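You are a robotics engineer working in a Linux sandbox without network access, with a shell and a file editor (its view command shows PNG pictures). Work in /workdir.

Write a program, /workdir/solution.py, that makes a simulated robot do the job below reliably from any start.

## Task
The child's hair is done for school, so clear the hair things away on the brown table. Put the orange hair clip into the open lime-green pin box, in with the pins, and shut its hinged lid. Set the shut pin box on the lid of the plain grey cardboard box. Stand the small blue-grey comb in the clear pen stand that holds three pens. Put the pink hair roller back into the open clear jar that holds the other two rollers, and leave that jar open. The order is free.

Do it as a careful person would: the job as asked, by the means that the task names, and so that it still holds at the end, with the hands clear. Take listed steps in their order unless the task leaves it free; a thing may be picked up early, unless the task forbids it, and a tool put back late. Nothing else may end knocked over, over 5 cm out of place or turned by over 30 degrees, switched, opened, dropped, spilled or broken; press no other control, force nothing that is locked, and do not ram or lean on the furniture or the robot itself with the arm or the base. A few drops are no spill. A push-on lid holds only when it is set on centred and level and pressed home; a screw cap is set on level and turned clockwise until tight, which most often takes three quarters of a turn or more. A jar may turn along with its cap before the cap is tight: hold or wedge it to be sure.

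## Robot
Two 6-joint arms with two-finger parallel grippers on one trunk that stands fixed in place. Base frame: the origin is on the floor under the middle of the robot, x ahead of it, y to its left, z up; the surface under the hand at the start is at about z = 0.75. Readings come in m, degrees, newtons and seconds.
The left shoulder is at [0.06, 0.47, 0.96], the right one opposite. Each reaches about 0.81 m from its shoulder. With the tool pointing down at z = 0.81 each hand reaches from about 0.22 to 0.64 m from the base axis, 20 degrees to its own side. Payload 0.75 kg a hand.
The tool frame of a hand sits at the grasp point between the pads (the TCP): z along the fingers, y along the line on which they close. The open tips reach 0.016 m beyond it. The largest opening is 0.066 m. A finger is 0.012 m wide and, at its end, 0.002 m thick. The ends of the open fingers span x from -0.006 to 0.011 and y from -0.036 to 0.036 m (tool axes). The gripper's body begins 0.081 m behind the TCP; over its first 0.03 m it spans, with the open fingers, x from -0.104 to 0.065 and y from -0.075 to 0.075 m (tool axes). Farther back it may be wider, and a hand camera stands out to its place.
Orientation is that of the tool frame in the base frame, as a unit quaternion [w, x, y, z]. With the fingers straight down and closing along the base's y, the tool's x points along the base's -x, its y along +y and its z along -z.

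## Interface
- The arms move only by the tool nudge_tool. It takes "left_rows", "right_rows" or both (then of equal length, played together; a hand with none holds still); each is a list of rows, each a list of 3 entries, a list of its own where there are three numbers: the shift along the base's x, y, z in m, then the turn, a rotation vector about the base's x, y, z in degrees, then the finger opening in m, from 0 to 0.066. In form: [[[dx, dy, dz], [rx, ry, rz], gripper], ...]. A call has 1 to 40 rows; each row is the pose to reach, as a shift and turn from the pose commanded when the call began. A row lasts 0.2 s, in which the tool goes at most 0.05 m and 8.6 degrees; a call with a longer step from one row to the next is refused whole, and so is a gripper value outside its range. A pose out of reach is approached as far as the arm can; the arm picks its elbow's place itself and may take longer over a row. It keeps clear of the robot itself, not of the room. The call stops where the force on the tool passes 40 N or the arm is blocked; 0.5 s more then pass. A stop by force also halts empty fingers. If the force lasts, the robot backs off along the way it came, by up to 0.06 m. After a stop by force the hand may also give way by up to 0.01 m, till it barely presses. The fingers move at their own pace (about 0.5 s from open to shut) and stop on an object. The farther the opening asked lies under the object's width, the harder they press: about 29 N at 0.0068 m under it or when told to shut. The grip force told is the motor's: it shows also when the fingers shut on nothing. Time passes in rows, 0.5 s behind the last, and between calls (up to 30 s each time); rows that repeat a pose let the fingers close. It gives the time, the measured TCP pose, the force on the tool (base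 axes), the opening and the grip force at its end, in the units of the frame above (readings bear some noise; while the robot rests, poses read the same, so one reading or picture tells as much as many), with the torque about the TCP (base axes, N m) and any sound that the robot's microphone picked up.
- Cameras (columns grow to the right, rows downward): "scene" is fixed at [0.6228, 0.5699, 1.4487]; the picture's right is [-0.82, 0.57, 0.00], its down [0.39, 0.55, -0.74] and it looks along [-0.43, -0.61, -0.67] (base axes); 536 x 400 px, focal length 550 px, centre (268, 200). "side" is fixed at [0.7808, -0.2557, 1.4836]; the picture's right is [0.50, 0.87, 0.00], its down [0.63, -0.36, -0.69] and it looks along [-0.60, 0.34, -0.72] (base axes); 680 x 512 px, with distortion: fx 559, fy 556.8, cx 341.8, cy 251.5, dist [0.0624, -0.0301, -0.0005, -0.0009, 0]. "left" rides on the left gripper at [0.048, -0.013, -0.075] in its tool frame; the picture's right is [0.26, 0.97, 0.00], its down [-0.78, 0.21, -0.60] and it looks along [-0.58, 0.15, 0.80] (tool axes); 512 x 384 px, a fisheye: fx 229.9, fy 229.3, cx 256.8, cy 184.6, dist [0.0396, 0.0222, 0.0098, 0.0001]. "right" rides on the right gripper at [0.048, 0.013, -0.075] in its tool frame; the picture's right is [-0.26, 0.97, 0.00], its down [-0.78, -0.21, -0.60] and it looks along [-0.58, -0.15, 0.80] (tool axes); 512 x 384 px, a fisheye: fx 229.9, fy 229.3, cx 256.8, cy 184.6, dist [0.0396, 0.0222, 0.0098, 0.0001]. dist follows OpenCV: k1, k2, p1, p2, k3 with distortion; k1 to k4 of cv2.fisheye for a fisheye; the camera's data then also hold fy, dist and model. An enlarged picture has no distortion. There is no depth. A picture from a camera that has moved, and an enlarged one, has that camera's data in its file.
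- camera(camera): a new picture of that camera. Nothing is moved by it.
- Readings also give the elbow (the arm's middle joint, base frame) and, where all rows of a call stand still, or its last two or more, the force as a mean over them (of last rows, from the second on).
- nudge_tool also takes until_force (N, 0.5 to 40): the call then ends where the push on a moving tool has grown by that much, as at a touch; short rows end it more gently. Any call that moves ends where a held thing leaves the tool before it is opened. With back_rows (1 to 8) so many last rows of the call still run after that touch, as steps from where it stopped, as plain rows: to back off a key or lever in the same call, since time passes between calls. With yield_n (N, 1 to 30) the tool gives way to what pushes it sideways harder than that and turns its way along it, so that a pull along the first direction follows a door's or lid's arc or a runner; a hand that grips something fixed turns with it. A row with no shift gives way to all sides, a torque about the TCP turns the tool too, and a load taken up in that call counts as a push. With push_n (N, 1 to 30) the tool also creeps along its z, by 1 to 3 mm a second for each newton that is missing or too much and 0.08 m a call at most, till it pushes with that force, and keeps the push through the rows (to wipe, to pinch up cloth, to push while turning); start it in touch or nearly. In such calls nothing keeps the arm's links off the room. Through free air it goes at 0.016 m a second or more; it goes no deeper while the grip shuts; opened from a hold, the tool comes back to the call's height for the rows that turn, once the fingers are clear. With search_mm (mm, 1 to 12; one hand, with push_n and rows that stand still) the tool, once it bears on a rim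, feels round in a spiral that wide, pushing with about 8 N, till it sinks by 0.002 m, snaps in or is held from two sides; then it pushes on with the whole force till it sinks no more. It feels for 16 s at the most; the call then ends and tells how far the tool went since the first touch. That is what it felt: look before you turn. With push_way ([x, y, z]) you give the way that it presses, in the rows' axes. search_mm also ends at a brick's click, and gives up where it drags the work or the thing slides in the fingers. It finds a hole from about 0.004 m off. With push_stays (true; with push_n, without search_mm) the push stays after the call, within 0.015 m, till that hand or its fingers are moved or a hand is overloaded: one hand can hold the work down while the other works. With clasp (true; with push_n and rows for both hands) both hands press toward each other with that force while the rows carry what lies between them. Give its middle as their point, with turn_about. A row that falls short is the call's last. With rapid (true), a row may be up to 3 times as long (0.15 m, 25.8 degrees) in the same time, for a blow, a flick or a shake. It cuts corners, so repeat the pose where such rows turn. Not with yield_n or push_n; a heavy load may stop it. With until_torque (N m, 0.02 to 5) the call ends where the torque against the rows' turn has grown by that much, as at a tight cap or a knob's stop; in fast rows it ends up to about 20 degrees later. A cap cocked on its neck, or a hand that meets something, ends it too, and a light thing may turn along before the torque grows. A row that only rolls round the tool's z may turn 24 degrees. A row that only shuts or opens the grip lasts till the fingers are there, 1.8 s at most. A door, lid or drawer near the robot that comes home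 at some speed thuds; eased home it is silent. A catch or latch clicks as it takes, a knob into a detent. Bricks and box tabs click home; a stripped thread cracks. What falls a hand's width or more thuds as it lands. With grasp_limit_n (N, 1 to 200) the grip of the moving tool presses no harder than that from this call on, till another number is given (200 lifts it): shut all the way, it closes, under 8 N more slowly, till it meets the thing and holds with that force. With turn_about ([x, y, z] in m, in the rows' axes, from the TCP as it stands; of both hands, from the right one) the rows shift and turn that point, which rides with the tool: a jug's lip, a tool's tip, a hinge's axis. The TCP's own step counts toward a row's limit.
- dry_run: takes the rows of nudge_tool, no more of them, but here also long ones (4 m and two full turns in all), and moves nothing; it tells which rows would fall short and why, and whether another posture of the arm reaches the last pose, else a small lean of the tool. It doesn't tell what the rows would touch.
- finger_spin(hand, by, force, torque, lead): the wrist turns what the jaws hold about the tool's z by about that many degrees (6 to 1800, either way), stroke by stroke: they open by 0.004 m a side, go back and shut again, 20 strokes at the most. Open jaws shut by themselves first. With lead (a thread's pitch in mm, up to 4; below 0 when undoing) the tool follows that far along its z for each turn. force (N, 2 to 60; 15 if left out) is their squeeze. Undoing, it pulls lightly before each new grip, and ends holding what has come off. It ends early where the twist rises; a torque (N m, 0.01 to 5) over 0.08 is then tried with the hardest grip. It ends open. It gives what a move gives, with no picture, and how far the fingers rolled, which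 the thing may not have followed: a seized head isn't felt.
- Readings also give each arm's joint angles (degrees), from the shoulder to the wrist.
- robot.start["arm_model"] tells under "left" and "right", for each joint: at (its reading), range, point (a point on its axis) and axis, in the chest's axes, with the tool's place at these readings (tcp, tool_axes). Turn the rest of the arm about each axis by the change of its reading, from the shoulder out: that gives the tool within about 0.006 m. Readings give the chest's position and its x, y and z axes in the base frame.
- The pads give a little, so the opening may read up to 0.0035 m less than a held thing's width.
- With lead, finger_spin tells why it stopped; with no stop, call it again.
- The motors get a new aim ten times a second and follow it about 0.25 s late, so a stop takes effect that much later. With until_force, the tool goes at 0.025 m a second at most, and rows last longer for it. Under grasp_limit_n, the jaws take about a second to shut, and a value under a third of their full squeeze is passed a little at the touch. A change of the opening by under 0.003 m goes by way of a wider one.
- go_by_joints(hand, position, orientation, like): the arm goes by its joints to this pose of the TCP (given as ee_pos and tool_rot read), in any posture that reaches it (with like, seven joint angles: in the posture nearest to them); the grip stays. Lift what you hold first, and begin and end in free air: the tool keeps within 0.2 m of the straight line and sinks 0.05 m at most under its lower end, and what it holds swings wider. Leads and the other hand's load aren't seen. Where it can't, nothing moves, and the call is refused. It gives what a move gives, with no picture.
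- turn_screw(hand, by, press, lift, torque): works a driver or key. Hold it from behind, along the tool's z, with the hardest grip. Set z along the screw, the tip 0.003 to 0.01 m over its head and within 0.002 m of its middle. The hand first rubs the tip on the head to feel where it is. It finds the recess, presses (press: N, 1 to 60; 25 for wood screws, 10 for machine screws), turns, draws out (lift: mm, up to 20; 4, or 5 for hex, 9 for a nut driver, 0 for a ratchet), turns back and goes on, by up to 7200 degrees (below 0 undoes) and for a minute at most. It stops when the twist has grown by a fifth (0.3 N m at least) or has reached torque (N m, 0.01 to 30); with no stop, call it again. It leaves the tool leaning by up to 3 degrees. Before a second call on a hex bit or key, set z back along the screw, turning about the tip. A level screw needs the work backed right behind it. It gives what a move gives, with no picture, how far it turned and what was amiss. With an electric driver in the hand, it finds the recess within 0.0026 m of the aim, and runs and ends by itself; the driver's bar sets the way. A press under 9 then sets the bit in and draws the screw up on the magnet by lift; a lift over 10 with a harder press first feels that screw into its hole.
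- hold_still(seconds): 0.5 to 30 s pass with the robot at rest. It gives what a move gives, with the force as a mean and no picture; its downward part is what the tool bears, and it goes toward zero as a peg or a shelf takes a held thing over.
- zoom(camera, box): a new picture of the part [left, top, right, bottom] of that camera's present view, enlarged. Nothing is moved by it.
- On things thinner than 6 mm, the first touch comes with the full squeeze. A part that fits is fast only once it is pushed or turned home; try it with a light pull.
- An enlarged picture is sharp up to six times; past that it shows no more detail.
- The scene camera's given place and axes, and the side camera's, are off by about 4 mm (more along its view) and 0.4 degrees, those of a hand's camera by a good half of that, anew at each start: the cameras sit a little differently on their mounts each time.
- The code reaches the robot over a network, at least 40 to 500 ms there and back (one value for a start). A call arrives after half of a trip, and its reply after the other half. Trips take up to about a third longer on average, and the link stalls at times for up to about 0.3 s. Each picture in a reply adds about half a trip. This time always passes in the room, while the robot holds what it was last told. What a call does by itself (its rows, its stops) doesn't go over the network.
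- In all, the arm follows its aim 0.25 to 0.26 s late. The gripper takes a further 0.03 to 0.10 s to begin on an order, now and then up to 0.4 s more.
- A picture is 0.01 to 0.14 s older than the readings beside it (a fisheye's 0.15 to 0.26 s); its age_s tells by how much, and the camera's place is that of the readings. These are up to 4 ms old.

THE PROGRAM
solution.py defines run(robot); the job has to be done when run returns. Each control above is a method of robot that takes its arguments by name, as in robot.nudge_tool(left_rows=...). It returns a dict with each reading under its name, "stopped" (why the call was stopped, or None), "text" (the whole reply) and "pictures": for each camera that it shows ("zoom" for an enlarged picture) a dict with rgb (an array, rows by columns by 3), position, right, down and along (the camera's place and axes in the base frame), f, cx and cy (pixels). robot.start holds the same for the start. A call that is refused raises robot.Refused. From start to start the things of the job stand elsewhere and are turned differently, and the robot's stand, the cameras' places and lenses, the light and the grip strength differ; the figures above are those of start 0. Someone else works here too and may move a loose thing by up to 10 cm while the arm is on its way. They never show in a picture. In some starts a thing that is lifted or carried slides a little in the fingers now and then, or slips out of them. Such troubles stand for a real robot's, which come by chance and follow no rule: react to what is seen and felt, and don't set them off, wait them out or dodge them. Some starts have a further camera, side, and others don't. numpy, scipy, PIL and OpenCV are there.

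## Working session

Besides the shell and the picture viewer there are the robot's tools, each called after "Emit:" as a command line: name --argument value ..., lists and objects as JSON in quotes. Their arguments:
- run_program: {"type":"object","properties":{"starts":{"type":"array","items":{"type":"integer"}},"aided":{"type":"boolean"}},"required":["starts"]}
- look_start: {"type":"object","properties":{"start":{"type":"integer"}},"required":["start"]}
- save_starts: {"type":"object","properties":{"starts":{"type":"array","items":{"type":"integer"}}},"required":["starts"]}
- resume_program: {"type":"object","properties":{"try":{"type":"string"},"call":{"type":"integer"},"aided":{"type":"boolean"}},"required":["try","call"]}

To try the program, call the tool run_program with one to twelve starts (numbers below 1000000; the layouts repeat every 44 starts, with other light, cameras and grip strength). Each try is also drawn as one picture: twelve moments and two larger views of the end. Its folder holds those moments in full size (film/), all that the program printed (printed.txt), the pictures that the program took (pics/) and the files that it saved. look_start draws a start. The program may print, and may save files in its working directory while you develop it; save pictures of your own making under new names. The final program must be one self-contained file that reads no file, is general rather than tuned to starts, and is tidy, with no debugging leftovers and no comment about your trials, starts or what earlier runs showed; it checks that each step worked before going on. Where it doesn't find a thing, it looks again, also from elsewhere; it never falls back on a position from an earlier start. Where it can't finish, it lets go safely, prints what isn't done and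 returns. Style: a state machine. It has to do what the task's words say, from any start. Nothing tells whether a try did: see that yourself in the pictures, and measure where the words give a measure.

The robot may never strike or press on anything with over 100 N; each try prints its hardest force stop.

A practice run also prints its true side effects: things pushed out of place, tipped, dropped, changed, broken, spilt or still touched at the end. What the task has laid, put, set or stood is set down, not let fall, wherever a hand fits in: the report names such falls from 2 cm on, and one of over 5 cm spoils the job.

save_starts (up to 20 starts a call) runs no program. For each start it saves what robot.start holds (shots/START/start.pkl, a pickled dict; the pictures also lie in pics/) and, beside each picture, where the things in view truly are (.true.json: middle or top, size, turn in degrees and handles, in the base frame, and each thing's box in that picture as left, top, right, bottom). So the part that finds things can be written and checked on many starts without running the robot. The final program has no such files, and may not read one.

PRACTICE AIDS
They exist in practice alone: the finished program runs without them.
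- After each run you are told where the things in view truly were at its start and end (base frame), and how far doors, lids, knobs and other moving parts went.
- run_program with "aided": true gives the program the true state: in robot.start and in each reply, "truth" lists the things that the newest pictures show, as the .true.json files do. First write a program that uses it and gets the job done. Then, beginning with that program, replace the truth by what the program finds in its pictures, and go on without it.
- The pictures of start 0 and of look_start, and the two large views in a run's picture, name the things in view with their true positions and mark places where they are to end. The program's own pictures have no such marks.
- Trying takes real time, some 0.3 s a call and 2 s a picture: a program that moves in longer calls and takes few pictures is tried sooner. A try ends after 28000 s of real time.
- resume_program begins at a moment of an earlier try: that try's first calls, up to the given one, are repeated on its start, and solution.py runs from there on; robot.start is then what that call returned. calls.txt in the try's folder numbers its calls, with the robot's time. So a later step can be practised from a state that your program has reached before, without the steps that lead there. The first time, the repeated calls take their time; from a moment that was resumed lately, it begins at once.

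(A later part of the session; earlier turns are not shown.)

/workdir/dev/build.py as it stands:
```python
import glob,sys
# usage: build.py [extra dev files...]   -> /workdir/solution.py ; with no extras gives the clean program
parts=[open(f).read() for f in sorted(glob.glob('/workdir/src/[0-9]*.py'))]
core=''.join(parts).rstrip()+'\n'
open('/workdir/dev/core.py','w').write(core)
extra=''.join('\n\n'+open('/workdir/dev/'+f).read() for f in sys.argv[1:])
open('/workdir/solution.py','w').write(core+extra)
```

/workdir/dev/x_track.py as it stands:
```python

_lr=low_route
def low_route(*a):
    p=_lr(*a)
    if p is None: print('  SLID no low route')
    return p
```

Emit:
run_program --starts '[220,221,222,223,224,225,226,227,228,229]'

```text
start 220: the program ran to its end; ended at 429 s after 197 calls; force stops 0; side effects: none; picture: runs/064_start220/film.png
truly, at the start (base frame, m): orange hair clip middle [0.334, -0.096, 0.751], turned -64.0 degrees; pin box middle [0.397, -0.107, 0.76], turned 137.0 degrees; pin box lid middle [0.37, -0.136, 0.799], turned to 101.1 degrees (shut 0.0, open 115.0); gift box lid middle [0.54, 0.04, 0.811], turned -90.0 degrees; fine comb middle [0.251, 0.2, 0.751], turned -90.0 degrees; pen stand middle [0.42, 0.23, 0.788], turned -90.0 degrees; hair roller middle [0.213, -0.072, 0.78], turned 87.0 degrees; roller jar middle [0.4, 0.1, 0.794], turned -90.0 degrees; pen middle [0.413, 0.203, 0.811], turned -91.0 degrees; hair roller middle [0.392, 0.113, 0.784], turned -145.0 degrees; pen middle [0.413, 0.236, 0.812], turned -87.0 degrees; hair roller middle [0.416, 0.1, 0.784], turned -145.0 degrees; pen middle [0.43, 0.242, 0.808], turned -89.0 degrees; orange hair clip jaw middle [0.335, -0.098, 0.758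], turned to -0.0 degrees (shut 0.0, open 26.0); hair pin middle [0.388, -0.117, 0.755], turned 142.0 degrees; hair pin middle [0.397, -0.107, 0.755], turned 137.0 degrees
truly, at the end (base frame, m): orange hair clip middle [0.543, 0.038, 0.82], turned -44.0 degrees; pin box middle [0.543, 0.036, 0.823], turned 180.0 degrees; pin box lid middle [0.543, 0.037, 0.837], turned to -0.0 degrees (shut 0.0, open 115.0); gift box lid middle [0.54, 0.04, 0.811], turned -90.0 degrees; fine comb middle [0.405, 0.22, 0.805], turned -90.0 degrees; pen stand middle [0.42, 0.23, 0.788], turned -90.0 degrees; hair roller middle [0.394, 0.088, 0.784], turned 116.0 degrees; roller jar middle [0.4, 0.1, 0.794], turned -90.0 degrees; pen middle [0.414, 0.236, 0.813], turned -86.0 degrees; pen middle [0.43, 0.242, 0.808], turned -89.0 degrees; folded notice middle [0.524, 0.443, 0.765], its own corners [[0.44, 0.408, 0.75], [0.46, 0.392, 0.807], [0.561, 0.516, 0.807], [0.541, 0.533, 0.75]], 53% lying open; pen middle [0.414, 0.203, 0.812], turned -91.0 degrees; hair piece middle [0.51, -0.325, 0.753], its own corners [[0.491, -0.185, 0.753], [0.471, -0.425, 0.753], [0.543, -0.465, 0.753], [0.529, -0.185, 0.753]], 100% lying open; hairbrush middle [0.598, -0.358, 0.77], turned -90.0 degrees; charging plug middle [0.524, 0.245, 0.753], turned 141.0 degrees; phone middle [0.596, 0.352, 0.754], turned 141.0 degrees
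truly, parts that move: pin box lid turns from 0 (shut) to 115 (open) degrees: 101.1 at the start, 0 to 101.1 on the way, -0 at the end; orange hair clip jaw turns from 0 (shut) to 26 (open) degrees: -0 at the start, -0 to -0 on the way, -0 at the end; section clip jaw turns from 0 (shut) to 26 (open) degrees: -0 at the start, -0 to -0 on the way, -0 at the end

start 221: the program ran to its end; ended at 584 s after 276 calls; force stops 0; side effects: none; picture: runs/064_start221/film.png
truly, at the start (base frame, m): orange hair clip middle [0.506, -0.211, 0.751], turned 165.0 degrees; pin box middle [0.636, -0.175, 0.76], turned 109.0 degrees; pin box lid middle [0.599, -0.187, 0.799], turned to 101.1 degrees (shut 0.0, open 115.0); gift box lid middle [0.601, 0.092, 0.811], turned -45.0 degrees; fine comb middle [0.284, 0.001, 0.751], turned -45.0 degrees; pen stand middle [0.382, 0.141, 0.788], turned -45.0 degrees; hair roller middle [0.556, -0.128, 0.78], turned 38.0 degrees; roller jar middle [0.46, 0.035, 0.794], turned -45.0 degrees; pen middle [0.373, 0.141, 0.812], turned -42.0 degrees; pen middle [0.396, 0.118, 0.811], turned -46.0 degrees; pen middle [0.381, 0.157, 0.808], turned -44.0 degrees; hair roller middle [0.445, 0.04, 0.784], turned -100.0 degrees; hair roller middle [0.471, 0.046, 0.784], turned -100.0 degrees; charging plug middle [0.445, 0.225, 0.753], turned -174.0 degrees; gift box middle [0.601, 0.092, 0.779], turned -45.0 degrees; folded notice middle [0.304, 0.366, 0.765], its own corners [[0.27, 0.282, 0.75], [0.295, 0.284, 0.807], [0.279, 0.443, 0.807], [0.253, 0.441, 0.75]], 53% lying open
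truly, at the end (base frame, m): orange hair clip middle [0.607, 0.093, 0.82], turned -33.0 degrees; pin box middle [0.606, 0.089, 0.823], turned -180.0 degrees; pin box lid middle [0.606, 0.089, 0.837], turned to -0.0 degrees (shut 0.0, open 115.0); gift box lid middle [0.601, 0.092, 0.811], turned -45.0 degrees; fine comb middle [0.375, 0.126, 0.801], turned -44.0 degrees; pen stand middle [0.382, 0.141, 0.788], turned -45.0 degrees; hair roller middle [0.464, 0.02, 0.784], turned -8.0 degrees; roller jar middle [0.461, 0.035, 0.794], turned -48.0 degrees; folded notice middle [0.304, 0.366, 0.765], its own corners [[0.27, 0.282, 0.75], [0.295, 0.284, 0.807], [0.279, 0.443, 0.807], [0.253, 0.441, 0.75]], 53% lying open; phone middle [0.419, 0.352, 0.754], turned -174.0 degrees; pen middle [0.381, 0.157, 0.808], turned -44.0 degrees; charging plug middle [0.445, 0.225, 0.753], turned -174.0 degrees; pen middle [0.373, 0.141, 0.813], turned -40.0 degrees; pen middle [0.396, 0.118, 0.812], turned -48.0 degrees; right wardrobe door middle [-0.001, 0.811, 1.019], turned to 0.0 degrees (shut 0.0, open 88.0)
truly, parts that move: pin box lid turns from 0 (shut) to 115 (open) degrees: 101.1 at the start, 0 to 105.8 on the way, -0 at the end; orange hair clip jaw turns from 0 (shut) to 26 (open) degrees: -0 at the start, -0 to -0 on the way, -0 at the end; right wardrobe door turns from 0 (shut) to 88 (open) degrees: 0 at the start, 0 to 0 on the way, 0 at the end; card wallet flap turns from 0 (shut) to 170 (open) degrees: -0 at the start, -0 to -0 on the way, -0 at the end

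start 222: the program ran to its end; ended at 156 s after 64 calls; force stops 1, the hardest at 40 N; side effects: none; picture: runs/064_start222/film.png
truly, at the start (base frame, m): orange hair clip middle [0.469, -0.21, 0.751], turned 107.0 degrees; pin box middle [0.447, -0.046, 0.76], turned 98.0 degrees; pin box lid middle [0.407, -0.051, 0.799], turned to 101.1 degrees (shut 0.0, open 115.0); gift box lid middle [0.59, 0.09, 0.811], turned -90.0 degrees; fine comb middle [0.301, 0.25, 0.751], turned -90.0 degrees; pen stand middle [0.47, 0.28, 0.788], turned -90.0 degrees; hair roller middle [0.37, -0.007, 0.78], turned 98.0 degrees; roller jar middle [0.45, 0.15, 0.794], turned -90.0 degrees; hair pin middle [0.433, -0.047, 0.755], turned 103.0 degrees; hair pin middle [0.447, -0.046, 0.755], turned 98.0 degrees; hair pin middle [0.461, -0.044, 0.755], turned 93.0 degrees; pen middle [0.463, 0.253, 0.811], turned -91.0 degrees; orange hair clip jaw middle [0.468, -0.207, 0.758], turned to -0.0 degrees (shut 0.0, open 26.0); pen middle [0.463, 0.286, 0.812], turned -87.0 degrees; hair roller middle [0.442, 0.164, 0.784], turned -145.0 degrees; hair roller middle [0.465, 0.15, 0.784], turned -145.0 degrees
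truly, at the end (base frame, m): orange hair clip middle [0.469, -0.21, 0.751], turned 107.0 degrees; pin box middle [0.447, -0.046, 0.76], turned 98.0 degrees; pin box lid middle [0.407, -0.051, 0.799], turned to 101.1 degrees (shut 0.0, open 115.0); gift box lid middle [0.59, 0.09, 0.811], turned -90.0 degrees; fine comb middle [0.301, 0.25, 0.751], turned -90.0 degrees; pen stand middle [0.47, 0.28, 0.788], turned -90.0 degrees; hair roller middle [0.37, -0.007, 0.78], turned 98.0 degrees; roller jar middle [0.45, 0.15, 0.794], turned -90.0 degrees; pen middle [0.463, 0.286, 0.812], turned -87.0 degrees; pen middle [0.48, 0.292, 0.808], turned -89.0 degrees; pen middle [0.463, 0.253, 0.811], turned -91.0 degrees; hair roller middle [0.442, 0.164, 0.784], turned -145.0 degrees; orange hair clip jaw middle [0.468, -0.207, 0.758], turned to -0.0 degrees (shut 0.0, open 26.0)
truly, parts that move: pin box lid turns from 0 (shut) to 115 (open) degrees: 101.1 at the start, 101.1 to 101.1 on the way, 101.1 at the end; orange hair clip jaw turns from 0 (shut) to 26 (open) degrees: -0 at the start, -0 to -0 on the way, -0 at the end; section clip jaw turns from 0 (shut) to 26 (open) degrees: -0 at the start, -0 to -0 on the way, -0 at the end
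Trouble: the left arm finds no clear way
Trouble: the left arm finds no clear way
Trouble: the left arm finds no clear way
Trouble: the left arm finds no clear way
Trouble: the left arm finds no clear way
Trouble: the left arm finds no clear way
Trouble: the left arm finds no clear way
Trouble: the left arm stopped: stopped in row 3 (left hand): the force on the tool passed its limit at 40 N (the readings are from after the stop); the commanded pose is now the measured one
Trouble: the left arm finds no clear way
Trouble: the left arm finds no clear way
Trouble: the left arm finds no clear way
Trouble: the left arm finds no clear way
Trouble: the left arm finds no clear way
Trouble: the left arm finds no clear way
Trouble: the left arm finds no clear way
Trouble: the left arm finds no clear way
Trouble: the left arm finds no clear way
Trouble: the left arm finds no clear way
Trouble: the left arm finds no clear way
Trouble: the left arm finds no clear way
Trouble: the left arm finds no clear way
Trouble: the left arm finds no clear way
Trouble: the left arm finds no clear way
Trouble: the left arm finds no clear way
Trouble: the left arm finds no clear way
Trouble: the left arm finds no clear way
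Trouble: the left arm finds no clear way
Trouble: the left arm finds no clear way
Trouble: the left arm finds no clear way
Trouble: the left arm finds no clear way
Trouble: the left arm finds no clear way
Trouble: the left arm finds no clear way
Not done: put the roller into the jar
Not done: stand the comb in the pen stand
Not done: put the clip into the pin box
Not done: shut the pin box
Not done: set the pin box on the grey box

start 223: the program ran to its end; ended at 662 s after 283 calls; force stops 0; side effects: none; picture: runs/064_start223/film.png
truly, at the start (base frame, m): orange hair clip middle [0.509, -0.167, 0.751], turned 116.0 degrees; pin box middle [0.627, -0.067, 0.76], turned -125.0 degrees; pin box lid middle [0.659, -0.09, 0.799], turned to 101.1 degrees (shut 0.0, open 115.0); gift box lid middle [0.601, 0.163, 0.811], turned -45.0 degrees; fine comb middle [0.284, 0.071, 0.751], turned -45.0 degrees; pen stand middle [0.382, 0.212, 0.788], turned -45.0 degrees; hair roller middle [0.423, -0.096, 0.78], turned 45.0 degrees; roller jar middle [0.46, 0.106, 0.794], turned -45.0 degrees; pen middle [0.373, 0.211, 0.812], turned -42.0 degrees; pen middle [0.396, 0.188, 0.811], turned -46.0 degrees; pen middle [0.381, 0.228, 0.808], turned -44.0 degrees; hair roller middle [0.445, 0.11, 0.784], turned -100.0 degrees; orange hair clip jaw middle [0.508, -0.164, 0.758], turned to -0.0 degrees (shut 0.0, open 26.0); hair roller middle [0.471, 0.117, 0.784], turned -100.0 degrees; charging plug middle [0.445, 0.296, 0.753], turned -174.0 degrees; hair pin middle [0.614, -0.059, 0.755], turned -130.0 degrees
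truly, at the end (base frame, m): orange hair clip middle [0.603, 0.16, 0.82], turned 148.0 degrees; pin box middle [0.603, 0.163, 0.823], turned 15.0 degrees; pin box lid middle [0.603, 0.162, 0.837], turned to -0.0 degrees (shut 0.0, open 115.0); gift box lid middle [0.601, 0.163, 0.811], turned -45.0 degrees; fine comb middle [0.375, 0.197, 0.801], turned 135.0 degrees; pen stand middle [0.382, 0.212, 0.788], turned -45.0 degrees; hair roller middle [0.464, 0.092, 0.784], turned 30.0 degrees; roller jar middle [0.46, 0.106, 0.794], turned -45.0 degrees; folded notice middle [0.304, 0.436, 0.765], its own corners [[0.27, 0.352, 0.75], [0.295, 0.355, 0.807], [0.279, 0.514, 0.807], [0.253, 0.511, 0.75]], 53% lying open; phone middle [0.419, 0.423, 0.754], turned -174.0 degrees; pen middle [0.381, 0.228, 0.808], turned -44.0 degrees; pen middle [0.373, 0.212, 0.813], turned -41.0 degrees; charging plug middle [0.445, 0.296, 0.753], turned -174.0 degrees; pen middle [0.396, 0.188, 0.811], turned -44.0 degrees; radio tuning knob middle [0.662, 0.443, 0.777], turned to 0.0 degrees (shut 0.0, open 270.0)
truly, parts that move: pin box lid turns from 0 (shut) to 115 (open) degrees: 101.1 at the start, 0 to 101.5 on the way, -0 at the end; orange hair clip jaw turns from 0 (shut) to 26 (open) degrees: -0 at the start, -0 to -0 on the way, -0 at the end; radio tuning knob turns from 0 (shut) to 270 (open) degrees: 0 at the start, 0 to 0 on the way, 0 at the end
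Trouble: the left arm stopped: stopped in row 11 (left hand): the held thing left the tool; the commanded pose is now the measured one

start 224: the program ran to its end; ended at 507 s after 273 calls; force stops 0; side effects: none; picture: runs/064_start224/film.png
truly, at the start (base frame, m): orange hair clip middle [0.491, -0.158, 0.751], turned 41.0 degrees; pin box middle [0.582, -0.148, 0.76], turned -153.0 degrees; pin box lid middle [0.6, -0.184, 0.799], turned to 101.1 degrees (shut 0.0, open 115.0); gift box lid middle [0.601, 0.092, 0.811], turned -45.0 degrees; fine comb middle [0.284, 0.001, 0.751], turned -45.0 degrees; pen stand middle [0.382, 0.141, 0.788], turned -45.0 degrees; hair roller middle [0.486, -0.116, 0.78], turned 12.0 degrees; roller jar middle [0.46, 0.035, 0.794], turned -45.0 degrees; pen middle [0.373, 0.141, 0.812], turned -42.0 degrees; pen middle [0.396, 0.118, 0.811], turned -46.0 degrees; pen middle [0.381, 0.157, 0.808], turned -44.0 degrees; hair roller middle [0.445, 0.04, 0.784], turned -100.0 degrees; hair roller middle [0.471, 0.046, 0.784], turned -100.0 degrees; orange hair clip jaw middle [0.493, -0.157, 0.758], turned to -0.0 degrees (shut 0.0, open 26.0); charging plug middle [0.445, 0.225, 0.753], turned -174.0 degrees; hair pin middle [0.576, -0.135, 0.755], turned -158.0 degrees
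truly, at the end (base frame, m): orange hair clip middle [0.602, 0.09, 0.82], turned -49.0 degrees; pin box middle [0.604, 0.09, 0.823], turned -180.0 degrees; pin box lid middle [0.604, 0.09, 0.837], turned to -0.0 degrees (shut 0.0, open 115.0); gift box lid middle [0.601, 0.092, 0.811], turned -45.0 degrees; fine comb middle [0.375, 0.127, 0.801], turned -44.0 degrees; pen stand middle [0.382, 0.141, 0.788], turned -45.0 degrees; hair roller middle [0.465, 0.022, 0.784], turned 42.0 degrees; roller jar middle [0.46, 0.036, 0.794], turned -44.0 degrees; folded notice middle [0.304, 0.366, 0.765], its own corners [[0.27, 0.282, 0.75], [0.295, 0.284, 0.807], [0.279, 0.443, 0.807], [0.253, 0.441, 0.75]], 53% lying open; phone middle [0.419, 0.352, 0.754], turned -174.0 degrees; pen middle [0.381, 0.157, 0.808], turned -44.0 degrees; charging plug middle [0.445, 0.225, 0.753], turned -174.0 degrees; pen middle [0.373, 0.141, 0.813], turned -40.0 degrees; pen middle [0.396, 0.118, 0.812], turned -46.0 degrees; right wardrobe door middle [-0.001, 0.811, 1.019], turned to 0.0 degrees (shut 0.0, open 88.0)
truly, parts that move: pin box lid turns from 0 (shut) to 115 (open) degrees: 101.1 at the start, 0 to 101.1 on the way, -0 at the end; orange hair clip jaw turns from 0 (shut) to 26 (open) degrees: -0 at the start, -0 to -0 on the way, -0 at the end; right wardrobe door turns from 0 (shut) to 88 (open) degrees: 0 at the start, 0 to 0 on the way, 0 at the end; card wallet flap turns from 0 (shut) to 170 (open) degrees: -0 at the start, -0 to -0 on the way, -0 at the end; trinket box lid turns from 0 (shut) to 105 (open) degrees: -0 at the start, -0 to -0 on the way, -0 at the end

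start 225: the program ran to its end; ended at 456 s after 233 calls; force stops 0; side effects: none; picture: runs/064_start225/film.png
truly, at the start (base frame, m): orange hair clip middle [0.265, -0.233, 0.751], turned -91.0 degrees; pin box middle [0.396, -0.111, 0.76], turned 78.0 degrees; pin box lid middle [0.358, -0.102, 0.799], turned to 101.1 degrees (shut 0.0, open 115.0); gift box lid middle [0.59, -0.01, 0.811], turned -90.0 degrees; fine comb middle [0.301, 0.15, 0.751], turned -90.0 degrees; pen stand middle [0.47, 0.18, 0.788], turned -90.0 degrees; hair roller middle [0.319, -0.142, 0.78], turned 129.0 degrees; roller jar middle [0.45, 0.05, 0.794], turned -90.0 degrees; pen middle [0.463, 0.153, 0.811], turned -91.0 degrees; hair roller middle [0.442, 0.063, 0.784], turned -145.0 degrees; pen middle [0.463, 0.186, 0.812], turned -87.0 degrees; orange hair clip jaw middle [0.265, -0.236, 0.758], turned to -0.0 degrees (shut 0.0, open 26.0); hair roller middle [0.466, 0.05, 0.784], turned -145.0 degrees; pen middle [0.48, 0.192, 0.808], turned -89.0 degrees; hair pin middle [0.383, -0.108, 0.755], turned 83.0 degrees; hair pin middle [0.397, -0.111, 0.755], turned 78.0 degrees
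truly, at the end (base frame, m): orange hair clip middle [0.594, -0.013, 0.82], turned -151.0 degrees; pin box middle [0.593, -0.011, 0.823], turned 75.0 degrees; pin box lid middle [0.594, -0.011, 0.837], turned to -0.0 degrees (shut 0.0, open 115.0); gift box lid middle [0.59, -0.01, 0.811], turned -90.0 degrees; fine comb middle [0.455, 0.174, 0.801], turned -89.0 degrees; pen stand middle [0.47, 0.18, 0.788], turned -90.0 degrees; hair roller middle [0.445, 0.036, 0.784], turned 114.0 degrees; roller jar middle [0.451, 0.049, 0.794], turned -90.0 degrees; hair piece middle [0.56, -0.375, 0.753], its own corners [[0.541, -0.235, 0.753], [0.521, -0.475, 0.753], [0.593, -0.515, 0.753], [0.579, -0.235, 0.753]], 100% lying open; folded notice middle [0.574, 0.393, 0.765], its own corners [[0.49, 0.358, 0.75], [0.51, 0.342, 0.807], [0.611, 0.466, 0.807], [0.591, 0.483, 0.75]], 53% lying open; pen middle [0.464, 0.186, 0.813], turned -85.0 degrees; pen middle [0.48, 0.192, 0.808], turned -89.0 degrees; pen middle [0.463, 0.153, 0.812], turned -92.0 degrees; hairbrush middle [0.648, -0.408, 0.77], turned -90.0 degrees
truly, parts that move: pin box lid turns from 0 (shut) to 115 (open) degrees: 101.1 at the start, -0 to 101.1 on the way, -0 at the end; orange hair clip jaw turns from 0 (shut) to 26 (open) degrees: -0 at the start, -0 to -0 on the way, -0 at the end

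start 226: the program ran to its end; ended at 529 s after 284 calls; force stops 0; side effects: none; picture: runs/064_start226/film.png
truly, at the start (base frame, m): orange hair clip middle [0.559, -0.081, 0.751], turned -16.0 degrees; pin box middle [0.522, 0.042, 0.76], turned -135.0 degrees; pin box lid middle [0.55, 0.014, 0.799], turned to 101.1 degrees (shut 0.0, open 115.0); gift box lid middle [0.601, 0.163, 0.811], turned -45.0 degrees; fine comb middle [0.284, 0.071, 0.751], turned -45.0 degrees; pen stand middle [0.382, 0.212, 0.788], turned -45.0 degrees; hair roller middle [0.51, -0.091, 0.78], turned 42.0 degrees; roller jar middle [0.46, 0.106, 0.794], turned -45.0 degrees; pen middle [0.373, 0.211, 0.812], turned -42.0 degrees; pen middle [0.396, 0.188, 0.811], turned -46.0 degrees; pen middle [0.381, 0.228, 0.808], turned -44.0 degrees; hair roller middle [0.445, 0.11, 0.784], turned -100.0 degrees; hair roller middle [0.471, 0.117, 0.784], turned -100.0 degrees; charging plug middle [0.445, 0.296, 0.753], turned -174.0 degrees; hair pin middle [0.512, 0.052, 0.755], turned -140.0 degrees; gift box middle [0.601, 0.163, 0.779], turned -45.0 degrees
truly, at the end (base frame, m): orange hair clip middle [0.598, 0.151, 0.818], turned -58.0 degrees; pin box middle [0.604, 0.159, 0.823], turned 122.0 degrees; pin box lid middle [0.605, 0.159, 0.837], turned to -0.0 degrees (shut 0.0, open 115.0); gift box lid middle [0.601, 0.163, 0.811], turned -45.0 degrees; fine comb middle [0.376, 0.196, 0.802], turned -44.0 degrees; pen stand middle [0.382, 0.212, 0.788], turned -45.0 degrees; hair roller middle [0.461, 0.092, 0.784], turned 70.0 degrees; roller jar middle [0.457, 0.106, 0.794], turned -44.0 degrees; folded notice middle [0.304, 0.436,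 0.765], its own corners [[0.27, 0.352, 0.75], [0.295, 0.355, 0.807], [0.279, 0.514, 0.807], [0.253, 0.511, 0.75]], 53% lying open; phone middle [0.419, 0.423, 0.754], turned -174.0 degrees; pen middle [0.381, 0.228, 0.808], turned -44.0 degrees; pen middle [0.373, 0.212, 0.813], turned -41.0 degrees; charging plug middle [0.445, 0.296, 0.753], turned -174.0 degrees; pen middle [0.396, 0.188, 0.811], turned -46.0 degrees; radio tuning knob middle [0.662, 0.443, 0.777], turned to 0.0 degrees (shut 0.0, open 270.0)
truly, parts that move: pin box lid turns from 0 (shut) to 115 (open) degrees: 101.1 at the start, 0 to 101.1 on the way, -0 at the end; orange hair clip jaw turns from 0 (shut) to 26 (open) degrees: -0 at the start, -0 to -0 on the way, -0 at the end; radio tuning knob turns from 0 (shut) to 270 (open) degrees: 0 at the start, 0 to 0 on the way, 0 at the end; right arm of the glasses turns from 0 (shut) to 78 (open) degrees: -0 at the start, -0 to -0 on the way, -0 at the end

start 227: the program ran to its end; ended at 620 s after 283 calls; force stops 0; side effects: none; picture: runs/064_start227/film.png
truly, at the start (base frame, m): orange hair clip middle [0.646, -0.206, 0.751], turned -143.0 degrees; pin box middle [0.505, -0.002, 0.76], turned -138.0 degrees; pin box lid middle [0.532, -0.031, 0.799], turned to 101.1 degrees (shut 0.0, open 115.0); gift box lid middle [0.566, 0.127, 0.811], turned -45.0 degrees; fine comb middle [0.248, 0.036, 0.751], turned -45.0 degrees; pen stand middle [0.346, 0.177, 0.788], turned -45.0 degrees; hair roller middle [0.491, -0.08, 0.78], turned 93.0 degrees; roller jar middle [0.424, 0.071, 0.794], turned -45.0 degrees; pen middle [0.36, 0.153, 0.811], turned -46.0 degrees; pen middle [0.337, 0.176, 0.812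], turned -42.0 degrees; pen middle [0.345, 0.192, 0.808], turned -44.0 degrees; hair roller middle [0.409, 0.075, 0.784], turned -100.0 degrees; hair roller middle [0.435, 0.081, 0.784], turned -100.0 degrees; charging plug middle [0.409, 0.261, 0.753], turned -174.0 degrees; hair pin middle [0.496, 0.009, 0.755], turned -143.0 degrees; gift box middle [0.566, 0.127, 0.779], turned -45.0 degrees
truly, at the end (base frame, m): orange hair clip middle [0.568, 0.126, 0.82], turned -120.0 degrees; pin box middle [0.57, 0.126, 0.823], turned -149.0 degrees; pin box lid middle [0.57, 0.127, 0.837], turned to -0.0 degrees (shut 0.0, open 115.0); gift box lid middle [0.566, 0.127, 0.811], turned -45.0 degrees; fine comb middle [0.339, 0.162, 0.801], turned -44.0 degrees; pen stand middle [0.346, 0.177, 0.788], turned -45.0 degrees; hair roller middle [0.429, 0.055, 0.784], turned 109.0 degrees; roller jar middle [0.425, 0.07, 0.794], turned -45.0 degrees; folded notice middle [0.269, 0.401, 0.765], its own corners [[0.234, 0.317, 0.75], [0.26, 0.32, 0.807], [0.244, 0.479, 0.807], [0.218, 0.476, 0.75]], 53% lying open; phone middle [0.384, 0.388, 0.754], turned -174.0 degrees; pen middle [0.345, 0.192, 0.808], turned -44.0 degrees; charging plug middle [0.409, 0.261, 0.753], turned -174.0 degrees; pen middle [0.338, 0.177, 0.813], turned -41.0 degrees; pen middle [0.361, 0.153, 0.812], turned -47.0 degrees; trinket box lid middle [0.692, 0.5, 0.904], turned to -0.0 degrees (shut 0.0, open 105.0); radio tuning knob middle [0.627, 0.407, 0.777], turned to 0.0 degrees (shut 0.0, open 270.0)
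truly, parts that move: pin box lid turns from 0 (shut) to 115 (open) degrees: 101.1 at the start, 0 to 101.1 on the way, -0 at the end; radio tuning knob turns from 0 (shut) to 270 (open) degrees: 0 at the start, 0 to 0 on the way, 0 at the end; trinket box lid turns from 0 (shut) to 105 (open) degrees: -0 at the start, -0 to -0 on the way, -0 at the end; orange hair clip jaw turns from 0 (shut) to 26 (open) degrees: -0 at the start, -0 to -0 on the way, -0 at the end; card wallet flap turns from 0 (shut) to 170 (open) degrees: -0 at the start, -0 to -0 on the way, -0 at the end

start 228: the program ran to its end; ended at 381 s after 193 calls; force stops 0; side effects: none; picture: runs/064_start228/film.png
truly, at the start (base frame, m): orange hair clip middle [0.428, -0.14, 0.751], turned -93.0 degrees; pin box middle [0.359, -0.17, 0.76], turned -131.0 degrees; pin box lid middle [0.389, -0.196, 0.799], turned to 101.1 degrees (shut 0.0, open 115.0); gift box lid middle [0.54, -0.06, 0.811], turned -90.0 degrees; fine comb middle [0.251, 0.1, 0.751], turned -90.0 degrees; pen stand middle [0.42, 0.13, 0.788], turned -90.0 degrees; hair roller middle [0.282, -0.084, 0.78], turned -163.0 degrees; roller jar middle [0.4, 0.0, 0.794], turned -90.0 degrees; pen middle [0.413, 0.103, 0.811], turned -91.0 degrees; pen middle [0.413, 0.136, 0.812], turned -87.0 degrees; pen middle [0.43, 0.142, 0.808], turned -89.0 degrees; hair roller middle [0.392, 0.013, 0.784], turned -145.0 degrees; hair roller middle [0.415, 0.0, 0.784], turned -145.0 degrees; hair pin middle [0.369, -0.179, 0.755], turned -126.0 degrees; hair pin middle [0.359, -0.17, 0.755], turned -131.0 degrees; hair pin middle [0.348, -0.161, 0.755], turned -136.0 degrees
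truly, at the end (base frame, m): orange hair clip middle [0.543, -0.056, 0.82], turned 133.0 degrees; pin box middle [0.542, -0.057, 0.823], turned 89.0 degrees; pin box lid middle [0.542, -0.057, 0.837], turned to -0.0 degrees (shut 0.0, open 115.0); gift box lid middle [0.54, -0.06, 0.811], turned -90.0 degrees; fine comb middle [0.405, 0.123, 0.804], turned -90.0 degrees; pen stand middle [0.42, 0.13, 0.788], turned -90.0 degrees; hair roller middle [0.392, -0.013, 0.784], turned -178.0 degrees; roller jar middle [0.4, 0.0, 0.794], turned -90.0 degrees; hair piece middle [0.51, -0.425, 0.753], its own corners [[0.491, -0.285, 0.753], [0.471, -0.525, 0.753], [0.543, -0.565, 0.753], [0.529, -0.285, 0.753]], 100% lying open; folded notice middle [0.524, 0.343, 0.765], its own corners [[0.44, 0.308, 0.75], [0.46, 0.292, 0.807], [0.561, 0.416, 0.807], [0.541, 0.433, 0.75]], 53% lying open; hairbrush middle [0.598, -0.458, 0.77], turned -90.0 degrees; pen middle [0.414, 0.136, 0.813], turned -86.0 degrees; hair band crimp middle [0.575, -0.319, 0.753], turned -90.0 degrees; pen middle [0.43, 0.142, 0.808], turned -89.0 degrees; hair band middle [0.575, -0.303, 0.752]; pen middle [0.413, 0.103, 0.812], turned -89.0 degrees
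truly, parts that move: pin box lid turns from 0 (shut) to 115 (open) degrees: 101.1 at the start, 0 to 101.1 on the way, -0 at the end; orange hair clip jaw turns from 0 (shut) to 26 (open) degrees: -0 at the start, -0 to -0 on the way, -0 at the end

start 229: the program ran to its end; ended at 458 s after 243 calls; force stops 0; side effects: none; picture: runs/064_start229/film.png
truly, at the start (base frame, m): orange hair clip middle [0.273, -0.139, 0.751], turned -35.0 degrees; pin box middle [0.436, 0.007, 0.76], turned 51.0 degrees; pin box lid middle [0.405, 0.032, 0.799], turned to 101.1 degrees (shut 0.0, open 115.0); gift box lid middle [0.59, 0.09, 0.811], turned -90.0 degrees; fine comb middle [0.301, 0.25, 0.751], turned -90.0 degrees; pen stand middle [0.47, 0.28, 0.788], turned -90.0 degrees; hair roller middle [0.35, -0.018, 0.78], turned -166.0 degrees; roller jar middle [0.45, 0.15, 0.794], turned -90.0 degrees; orange hair clip jaw middle [0.275, -0.141, 0.758], turned to -0.0 degrees (shut 0.0, open 26.0); pen middle [0.463, 0.253, 0.811], turned -91.0 degrees; hair pin middle [0.426, 0.016, 0.755], turned 56.0 degrees; pen middle [0.463, 0.286, 0.812], turned -87.0 degrees; hair pin middle [0.437, 0.007, 0.755], turned 51.0 degrees; hair pin middle [0.447, -0.002, 0.755], turned 47.0 degrees; pen middle [0.48, 0.292, 0.808], turned -89.0 degrees; hair roller middle [0.442, 0.164, 0.784], turned -145.0 degrees
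truly, at the end (base frame, m): orange hair clip middle [0.59, 0.088, 0.82], turned -152.0 degrees; pin box middle [0.59, 0.089, 0.823], turned -1.0 degrees; pin box lid middle [0.59, 0.088, 0.837], turned to -0.0 degrees (shut 0.0, open 115.0); gift box lid middle [0.59, 0.09, 0.811], turned -90.0 degrees; fine comb middle [0.455, 0.276, 0.801], turned -89.0 degrees; pen stand middle [0.47, 0.28, 0.788], turned -90.0 degrees; hair roller middle [0.444, 0.138, 0.784], turned -163.0 degrees; roller jar middle [0.454, 0.147, 0.794], turned -89.0 degrees; pen middle [0.464, 0.284, 0.812], turned -81.0 degrees; pen middle [0.48, 0.292, 0.808], turned -89.0 degrees; pen middle [0.463, 0.253, 0.811], turned -91.0 degrees; folded notice middle [0.573, 0.494, 0.765], its own corners [[0.49, 0.458, 0.75], [0.51, 0.442, 0.807], [0.611, 0.566, 0.807], [0.591, 0.583, 0.75]], 53% lying open; hair roller middle [0.444, 0.161, 0.784], turned -142.0 degrees; hair piece middle [0.56, -0.275, 0.753], its own corners [[0.541, -0.135, 0.753], [0.521, -0.375, 0.753], [0.593, -0.415, 0.753], [0.579, -0.135, 0.753]], 100% lying open; charging plug middle [0.574, 0.295, 0.753], turned 141.0 degrees; hair roller middle [0.468, 0.148, 0.784], turned -144.0 degrees
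truly, parts that move: pin box lid turns from 0 (shut) to 115 (open) degrees: 101.1 at the start, 0 to 101.1 on the way, -0 at the end; orange hair clip jaw turns from 0 (shut) to 26 (open) degrees: -0 at the start, -0 to -0 on the way, -0 at the end; section clip jaw turns from 0 (shut) to 26 (open) degrees: -0 at the start, -0 to -0 on the way, -0 at the end
```

View /workdir/runs/064_start222/film.png

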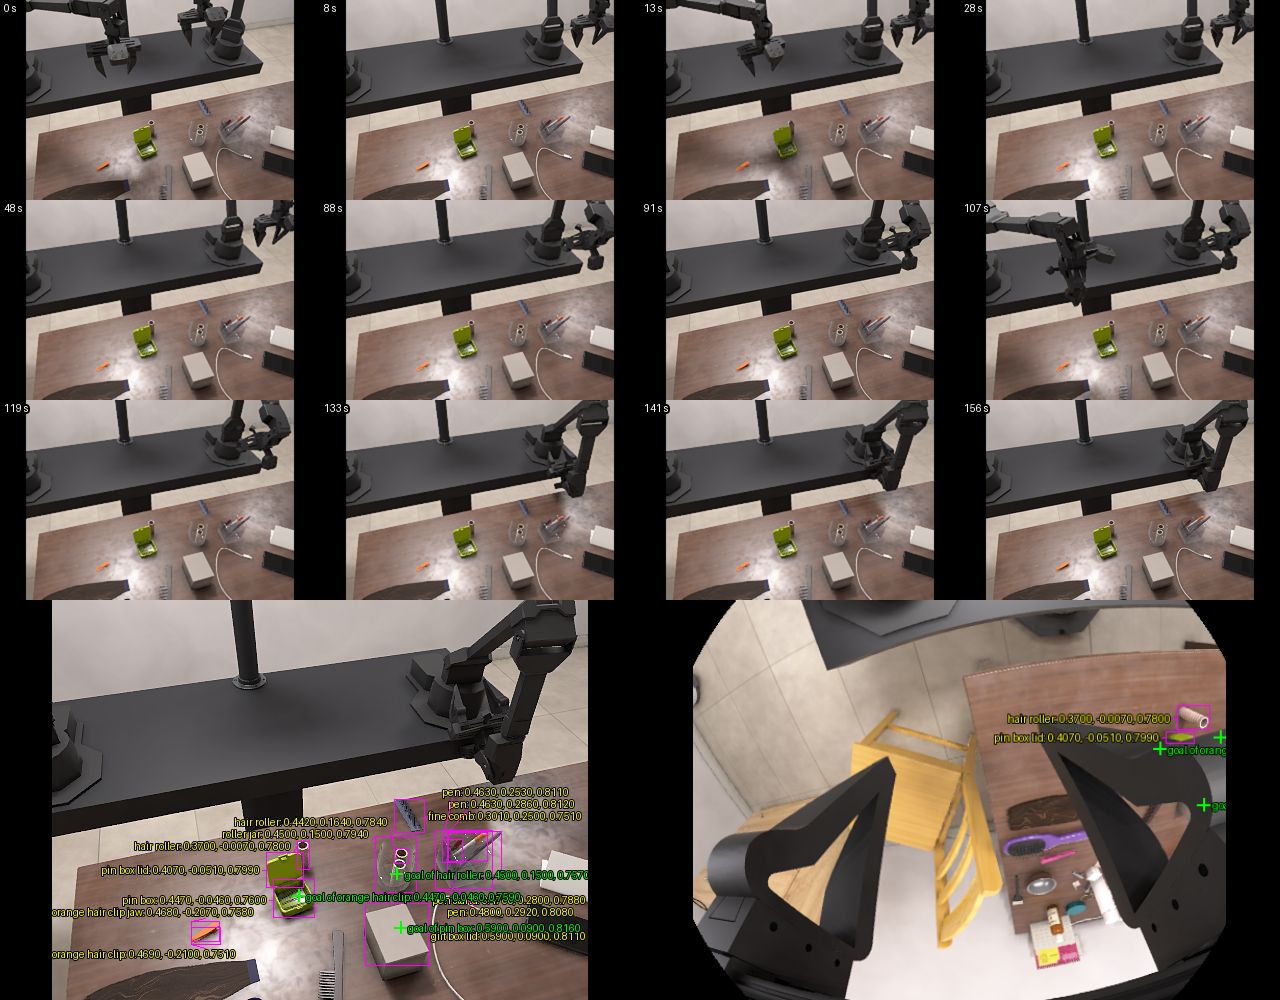

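```bash
cd /workdir/runs/064_start222; ls . pics | head -50; cut -c1-200 calls.txt | head -70
```

```text
.:
calls.txt
film
film.png
pics
printed.txt
solution.py

pics:
000_left.json
000_left.png
000_right.json
000_right.png
000_scene.json
000_scene.png
000_side.json
000_side.png
004_scene.json
004_scene.png
008_right.json
008_right.png
011_right.json
011_right.png
013_right.json
013_right.png
016_right.json
016_right.png
018_left.json
018_left.png
021_left.json
021_left.png
023_left.json
023_left.png
026_left.json
026_left.png
033_scene.json
033_scene.png
036_right.json
036_right.png
039_right.json
039_right.png
042_right.json
042_right.png
045_right.json
045_right.png
1 3.5 s nudge_tool
2 7.4 s nudge_tool
3 7.6 s camera
4 9.2 s nudge_tool
5 13.2 s nudge_tool
6 13.3 s camera
7 18.3 s nudge_tool
8 18.5 s camera
9 22.7 s nudge_tool
10 22.9 s camera
11 28.3 s nudge_tool
12 28.5 s camera
13 33.0 s nudge_tool
14 33.2 s camera
15 38.6 s nudge_tool
16 38.8 s camera
17 41.9 s nudge_tool
18 42.1 s camera
19 47.5 s nudge_tool
20 47.7 s camera
21 79.9 s nudge_tool
22 87.9 s nudge_tool
23 89.0 s nudge_tool
24 91.2 s nudge_tool
25 91.4 s camera
26 97.7 s nudge_tool
27 97.9 s camera
28 107.0 s nudge_tool
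29 107.2 s camera
30 113.2 s nudge_tool
31 113.4 s camera
32 119.5 s nudge_tool
33 119.7 s camera
34 122.2 s nudge_tool
35 124.0 s nudge_tool
36 125.8 s nudge_tool
37 127.5 s nudge_tool
38 129.1 s nudge_tool
39 130.3 s nudge_tool
40 131.8 s nudge_tool
41 133.4 s nudge_tool
42 134.9 s nudge_tool
43 136.2 s nudge_tool
44 137.2 s nudge_tool
45 138.2 s nudge_tool
46 139.2 s nudge_tool
47 140.1 s nudge_tool
48 141.1 s nudge_tool
49 142.0 s nudge_tool
50 143.0 s nudge_tool
51 143.9 s nudge_tool
52 144.9 s nudge_tool
53 145.8 s nudge_tool
54 146.8 s nudge_tool
55 147.7 s nudge_tool
56 148.6 s nudge_tool
57 149.6 s nudge_tool
58 150.5 s nudge_tool
59 151.5 s nudge_tool
60 152.4 s nudge_tool
61 153.3 s nudge_tool
62 154.3 s nudge_tool
63 155.3 s nudge_tool
64 156.2 s nudge_tool
```

```bash
cd /workdir/dev; mkdir -p ../keep; cp -r ../runs/064_start222/pics ../keep/222_pics; python3 build.py x_trace.py x_track.py rec.py; cat x_trace.py | head -120; cat rec.py
```

```text
# development only: traces the job
import time as _t
def _tr(cls,name,after):
    f=getattr(cls,name)
    def g(self,*a,**k):
        t0=_t.process_time(); r=f(self,*a,**k); after(self,r,_t.process_time()-t0,*a); return r
    g.__name__=name; setattr(cls,name,g)
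def _pp(P): return (np.array(P.p),np.array(P.R))
def _hd(H): z=H.R[:,2]; return '(%.0f,%.0f,%.0f) tilt %.0f az %.0f cam %s'%(*((H.p-TABLE*UP)*1e3),np.arccos(-z[2])/RAD,np.arctan2(z[1],z[0])/RAD,'up' if H.R[2,0]>0 else 'dn')
JOB=[]; JOBSTATE=['']; VERBOSE=False
for _n in('survey','choose','pick','deliver','shut','drag','verify','recover','set_down','finish'):
    def _mk(n,f):
        def g(self):
            JOB[:]=[self]; JOBSTATE[0]=n; _snap(self,n); print('==',n,self.name,'call',self.robot.n); note('state',name=n,thing=self.name,holder=self.holder)
            if n=='recover' and self.tries['trouble']>=STOP_AT: return None
            r=f(self)
            if n=='choose' and r!=self.finish:
                p=self.plan; print('  plan',self.step,self.name,'->',self.holder,p.arm.name,'%.1f'%p.cost,*([_hd(self.scene.pose(self.name)@p.grasp),'=>',_hd(p.place@p.grasp)] if p.grasp is not None else [_hd(p.place)]))
            if n=='survey': print('  ',' | '.join('%s (%.0f,%.0f) %.0f° q%.2f'%(k,*v.pose.p[:2]*1e3,v.pose.yaw/RAD,v.quality) for k,v in self.scene.things.items())); note('scene',points=np.float32(self.scene.points()))
            return r
        g.__name__=n; return g
    setattr(Job,_n,_mk(_n,getattr(Job,_n)))
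STOP_AT=99
def _look(self,v,dt):
    note('view',name='%s'%self.name,hand=self.arm.name,pose=_pp(v.pose),tool=_pp(self.arm.pose),ok=v.located,hidden=np.packbits(v.hidden),held=self.held and _pp(self.plan.grasp),n=self.robot.n,opening=self.arm.opening,
         things={k:(_pp(s.pose),s.angle) for k,s in self.scene.things.items()})
    if not v.located or max(MATCH)<0.52: print('  look',self.robot.n,v.located,'%.2f'%max(MATCH))
    if VERBOSE or (norm(JUMP[0][:3])>0.003 and self.tries['survey'] and self.name and JOBSTATE[0] in('pick','deliver','shut')): print('  jump #%d'%self.robot.n,JUMP[0][:3]*1e3,JUMP[0][3:]/RAD,'m%.2f'%max(MATCH),'elbow %.0f'%(self.arm.q[2]/RAD))
    MATCH.clear()
MATCH=[]; JUMP=[]
_al=Arm.locate
def _locate(self,view,table):
    q=self.inverse(view.pose @ (TIPS @ self.mount).inv()); b=self.true_pose(q); r=_al(self,view,table); d=b.step_to(self.pose); JUMP[:]=[d,b]; return r
Arm.locate=_locate
_tr(TableMap,'_align',lambda s,r,dt,*a:MATCH.append(r[2]))
_tr(Job,'look',_look)
_ff=Scene.follow
def _follow(self,name,views):
    b=self.things[name]; r=_ff(self,name,views); s=self.things[name]; d=b.pose.step_to(s.pose)
    print('  follow',name,'#%d'%JOB[0].robot.n,'' if r else 'LOST',d[:2]*1e3,'%.1f° q%.2f'%(d[5]/RAD,s.quality),'lid %.1f'%(s.angle/RAD) if name=='pin box' else ''); return r
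Scene.follow=_follow
_ch=Job.check_hold
def _check(self,view):
    look=self.held.look; SL.clear(); r=_ch(self,view)
    d=Pose().step_to(best_of(SL[1:]).pose@look.inv())
    print('  hold #%d'%self.robot.n,'' if r else 'SLID','%.1f'%(self.arm.opening*1e3),'q',*['%.2f'%s.quality for s in SL],d[:3]*1e3,'%.1f°'%(d[4]/RAD)); return r
SL=[]
_tr(Job,'sight_load',lambda s,r,dt,*a:SL.append(r))
_cf=Scene.confirm
def _confirm(self,name,view):
    b=self.things[name]; s=self.refit(name,[view],b); r=_cf(self,name,view); print('  confirm',name,r,(s.pose.p-b.pose.p)[:2]*1e3,'q%.2f'%s.quality); return r
Scene.confirm=_confirm
_tr(Scene,'is_stowed',lambda s,r,dt,n,v:print('  stowed',n,r,*([(s.pose(HOLDERS[n]).inv()@s.pose(n)).p*1e3,'q%.2f'%s.things[n].quality] if n in s.things and n in('clip','pin box') else [])))
_tr(Arm,'touch_down',lambda s,r,dt,h,f:print('  touch #%d'%s.robot.n,r,'z %.1f'%((s.pose.p[2]-TABLE)*1e3),'F',s.push))
Job.check_hold=_check
_tr(Job,'lower',lambda s,r,dt,hand,rise,*a:print('  lowered #%d'%s.robot.n,'err',(s.arm.pose.p-hand.p)*1e3,'%.1f°'%(norm(s.arm.pose.step_to(hand)[3:])/RAD)))
_tr(Job,'plan_placing',lambda s,r,dt,*a:print('  placing',s.holder,_hd(s.plan.place@s.plan.grasp),*(['rel',(s.scene.pose(s.holder).inv()@s.plan.place).p*1e3] if s.holder else []),'%.1fs'%dt))
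_tk=Arm.take
def _take(self):
    n=self.robot.n; r=_tk(self); print('  grip #%d'%self.robot.n,'%.1f'%(r*1e3),'z %.1f'%((self.pose.p[2]-TABLE)*1e3),self.squeeze,'SLID regrip' if self.robot.n>n+3 else ''); return r
Arm.take=_take
_rl=Arm.release
def _release(self,o,w):
    n=self.robot.n; z=self.pose.p[2]; _rl(self,o,w)
    if self.robot.n>n+1: print('  SLID jam #%d-%d'%(n,self.robot.n),'rose %.1f'%((self.pose.p[2]-z)*1e3),'short %.1f'%((self.asked-self.opening)*1e3))
Arm.release=_release
_tr(Scene,'study_jar',lambda s,r,dt,v:print('  rings',r,np.ravel([c.mean(0)[:2]*1e3 for c in np.split(s.contents['jar'],r)]) if r>=2 else ''))

import pickle as _p, os as _os
class _P(_p.Pickler):
    def persistent_id(s,o):
        if isinstance(o,type) and globals().get(o.__name__) is o and o.__name__ not in('Counter',): return o.__name__
        if JOB and o is JOB[0].robot: return 'robot'
        if isinstance(o,Shape): return 'shape:'+[k for k in SHAPES if SHAPES[k] is o][0]
        if JOB and o is JOB[0].scene.table and s.lean: return 'table'
class _U(_p.Unpickler):
    def persistent_load(s,n): return s.given[n] if n in s.given else SHAPES[n[6:]] if n.startswith('shape:') else globals()[n]
def _dump(o,f,lean):
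    with open(f,'wb') as h: p=_P(h); p.lean=lean; p.dump(o)
def _load(f,**given):
    u=_U(open(f,'rb')); u.given=given; return u.load()
def _snap(job,state):
    k=job.tries['survey']
    if not _os.path.exists('table%d.pkl'%k): _dump(job.scene.table,'table%d.pkl'%k,False)
    _dump((job,state,k),'snap%d_%s.pkl'%(job.robot.n,state),True)
RESUME=None
def restore(robot,run,call,state):
    import glob; d='/workdir/runs/'+run
    job,state,k=_load('%s/snap%d_%s.pkl'%(d,call,state),robot=robot,table=None); job.held=getattr(job,'held',None); job.scene.latched=getattr(job.scene,'latched','lid' in job.done); job.scene.table=_load('%s/table%d.pkl'%(d,k)); robot.n=call; JOB[:]=[job]
    return job
def drive(job,state,until=None):
    while state and job.tries['trouble']<2*MOST_TROUBLES:
        try: state=state()
        except (Trouble,job.robot.Refused) as t: print('Trouble:',t); state=job.recover
        if until and until(job,state): break
def true(robot,*names):
    return ' '.join('%s %s'%(t['name'],np.array(t['centre'])*1e3) for t in robot.truth or [] if t['name'] in names)
# development only: records every call, keeps prints out of the tool's reply
import pickle as _pk, time as _time, traceback as _tb, builtins as _bi
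_OUT=open('out.txt','w')
def print(*a,**k): _bi.print(*a,**k,file=_OUT); _OUT.flush()
np.set_printoptions(suppress=True,precision=1,linewidth=200)
LOG=[]
def _pack(r):
    r=dict(r); r['pictures']={c:{**p,'rgb':cv2.imencode('.png',p['rgb'])[1]} for c,p in (r.get('pictures') or {}).items()}
    return r
class Rec:
    def __init__(s,robot): s._r=robot; s.start=robot.start; s.Refused=robot.Refused; s.n=0; s.truth=robot.start.get('truth'); LOG.append(('start',{},_pack(robot.start)))
    seen={}
    def watch(s,T):
        job=JOB and JOB[0]; busy={'roller':'hair roller','comb':'fine comb','clip':'orange hair clip','pin box':'pin box'}.get(job.name if job and job.held else None)
        for t in T:
            n,c=t['name'],np.array(t['centre'])*1e3
            if n in('pin box lid','orange hair clip jaw','hair pin','pen') or n==busy or (busy=='pin box' and 'clip' in n): s.seen.pop(n,None); continue
            if n=='hair roller':
                if t['foot_top_z'][0]>0.752 and t['tilt']<45: continue
            if n in s.seen and sum(u['name']==n for u in T)<(4 if n=='hair roller' else 2):
                c0,t0,k=s.seen[n]
                if 2.5<norm(c-c0)<(110 if n in('fine comb','orange hair clip','pin box','hair roller','roller jar','pen stand','gift box lid') else 30) or abs(t.get('tilt',0)-t0.get('tilt',0))>8: print('   >> #%d-%d'%(k,s.n),n,c-c0,'yaw',t0.get('yaw'),t.get('yaw'),'tilt',t.get('tilt'))
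                elif norm(c-c0)<=2.5: c=c0
            s.seen[n]=(c,t,s.n)
    def __getattr__(s,name):
        def call(**k):
            r=getattr(s._r,name)(**k); s.n+=1; LOG.append((name,k,_pack(r))); s.truth=r.get('truth') or s.truth
            if r.get('stopped'): print('   !! stopped',s.n,r['stopped'][:75],'e%.0f'%r['left_joint angles' if 'left_rows' in k else 'right_joint angles'][3])
            s.watch(r.get('truth') or [])
            for key in r:
                if 'sound' in key or 'hear' in key: print('   ~~',s.n,key,r[key])
                if 'out of reach' in key: print('   !! short',s.n,r[key])
            return r
        return call
def note(tag,**k): LOG.append(('note',tag,copy.deepcopy(k)))
_inner=run
def run(robot):
    t0=_time.time()
    try: _inner(Rec(robot))
    except BaseException: print(_tb.format_exc()); _bi.print('CRASH',_tb.format_exc().splitlines()[-1])
    finally:
        print('real %.0f s, cpu %.0f s, calls %d'%(_time.time()-t0,_time.process_time(),sum(l[0]!='note' for l in LOG)))
        _pk.dump(LOG,open('log.pkl','wb'))
```

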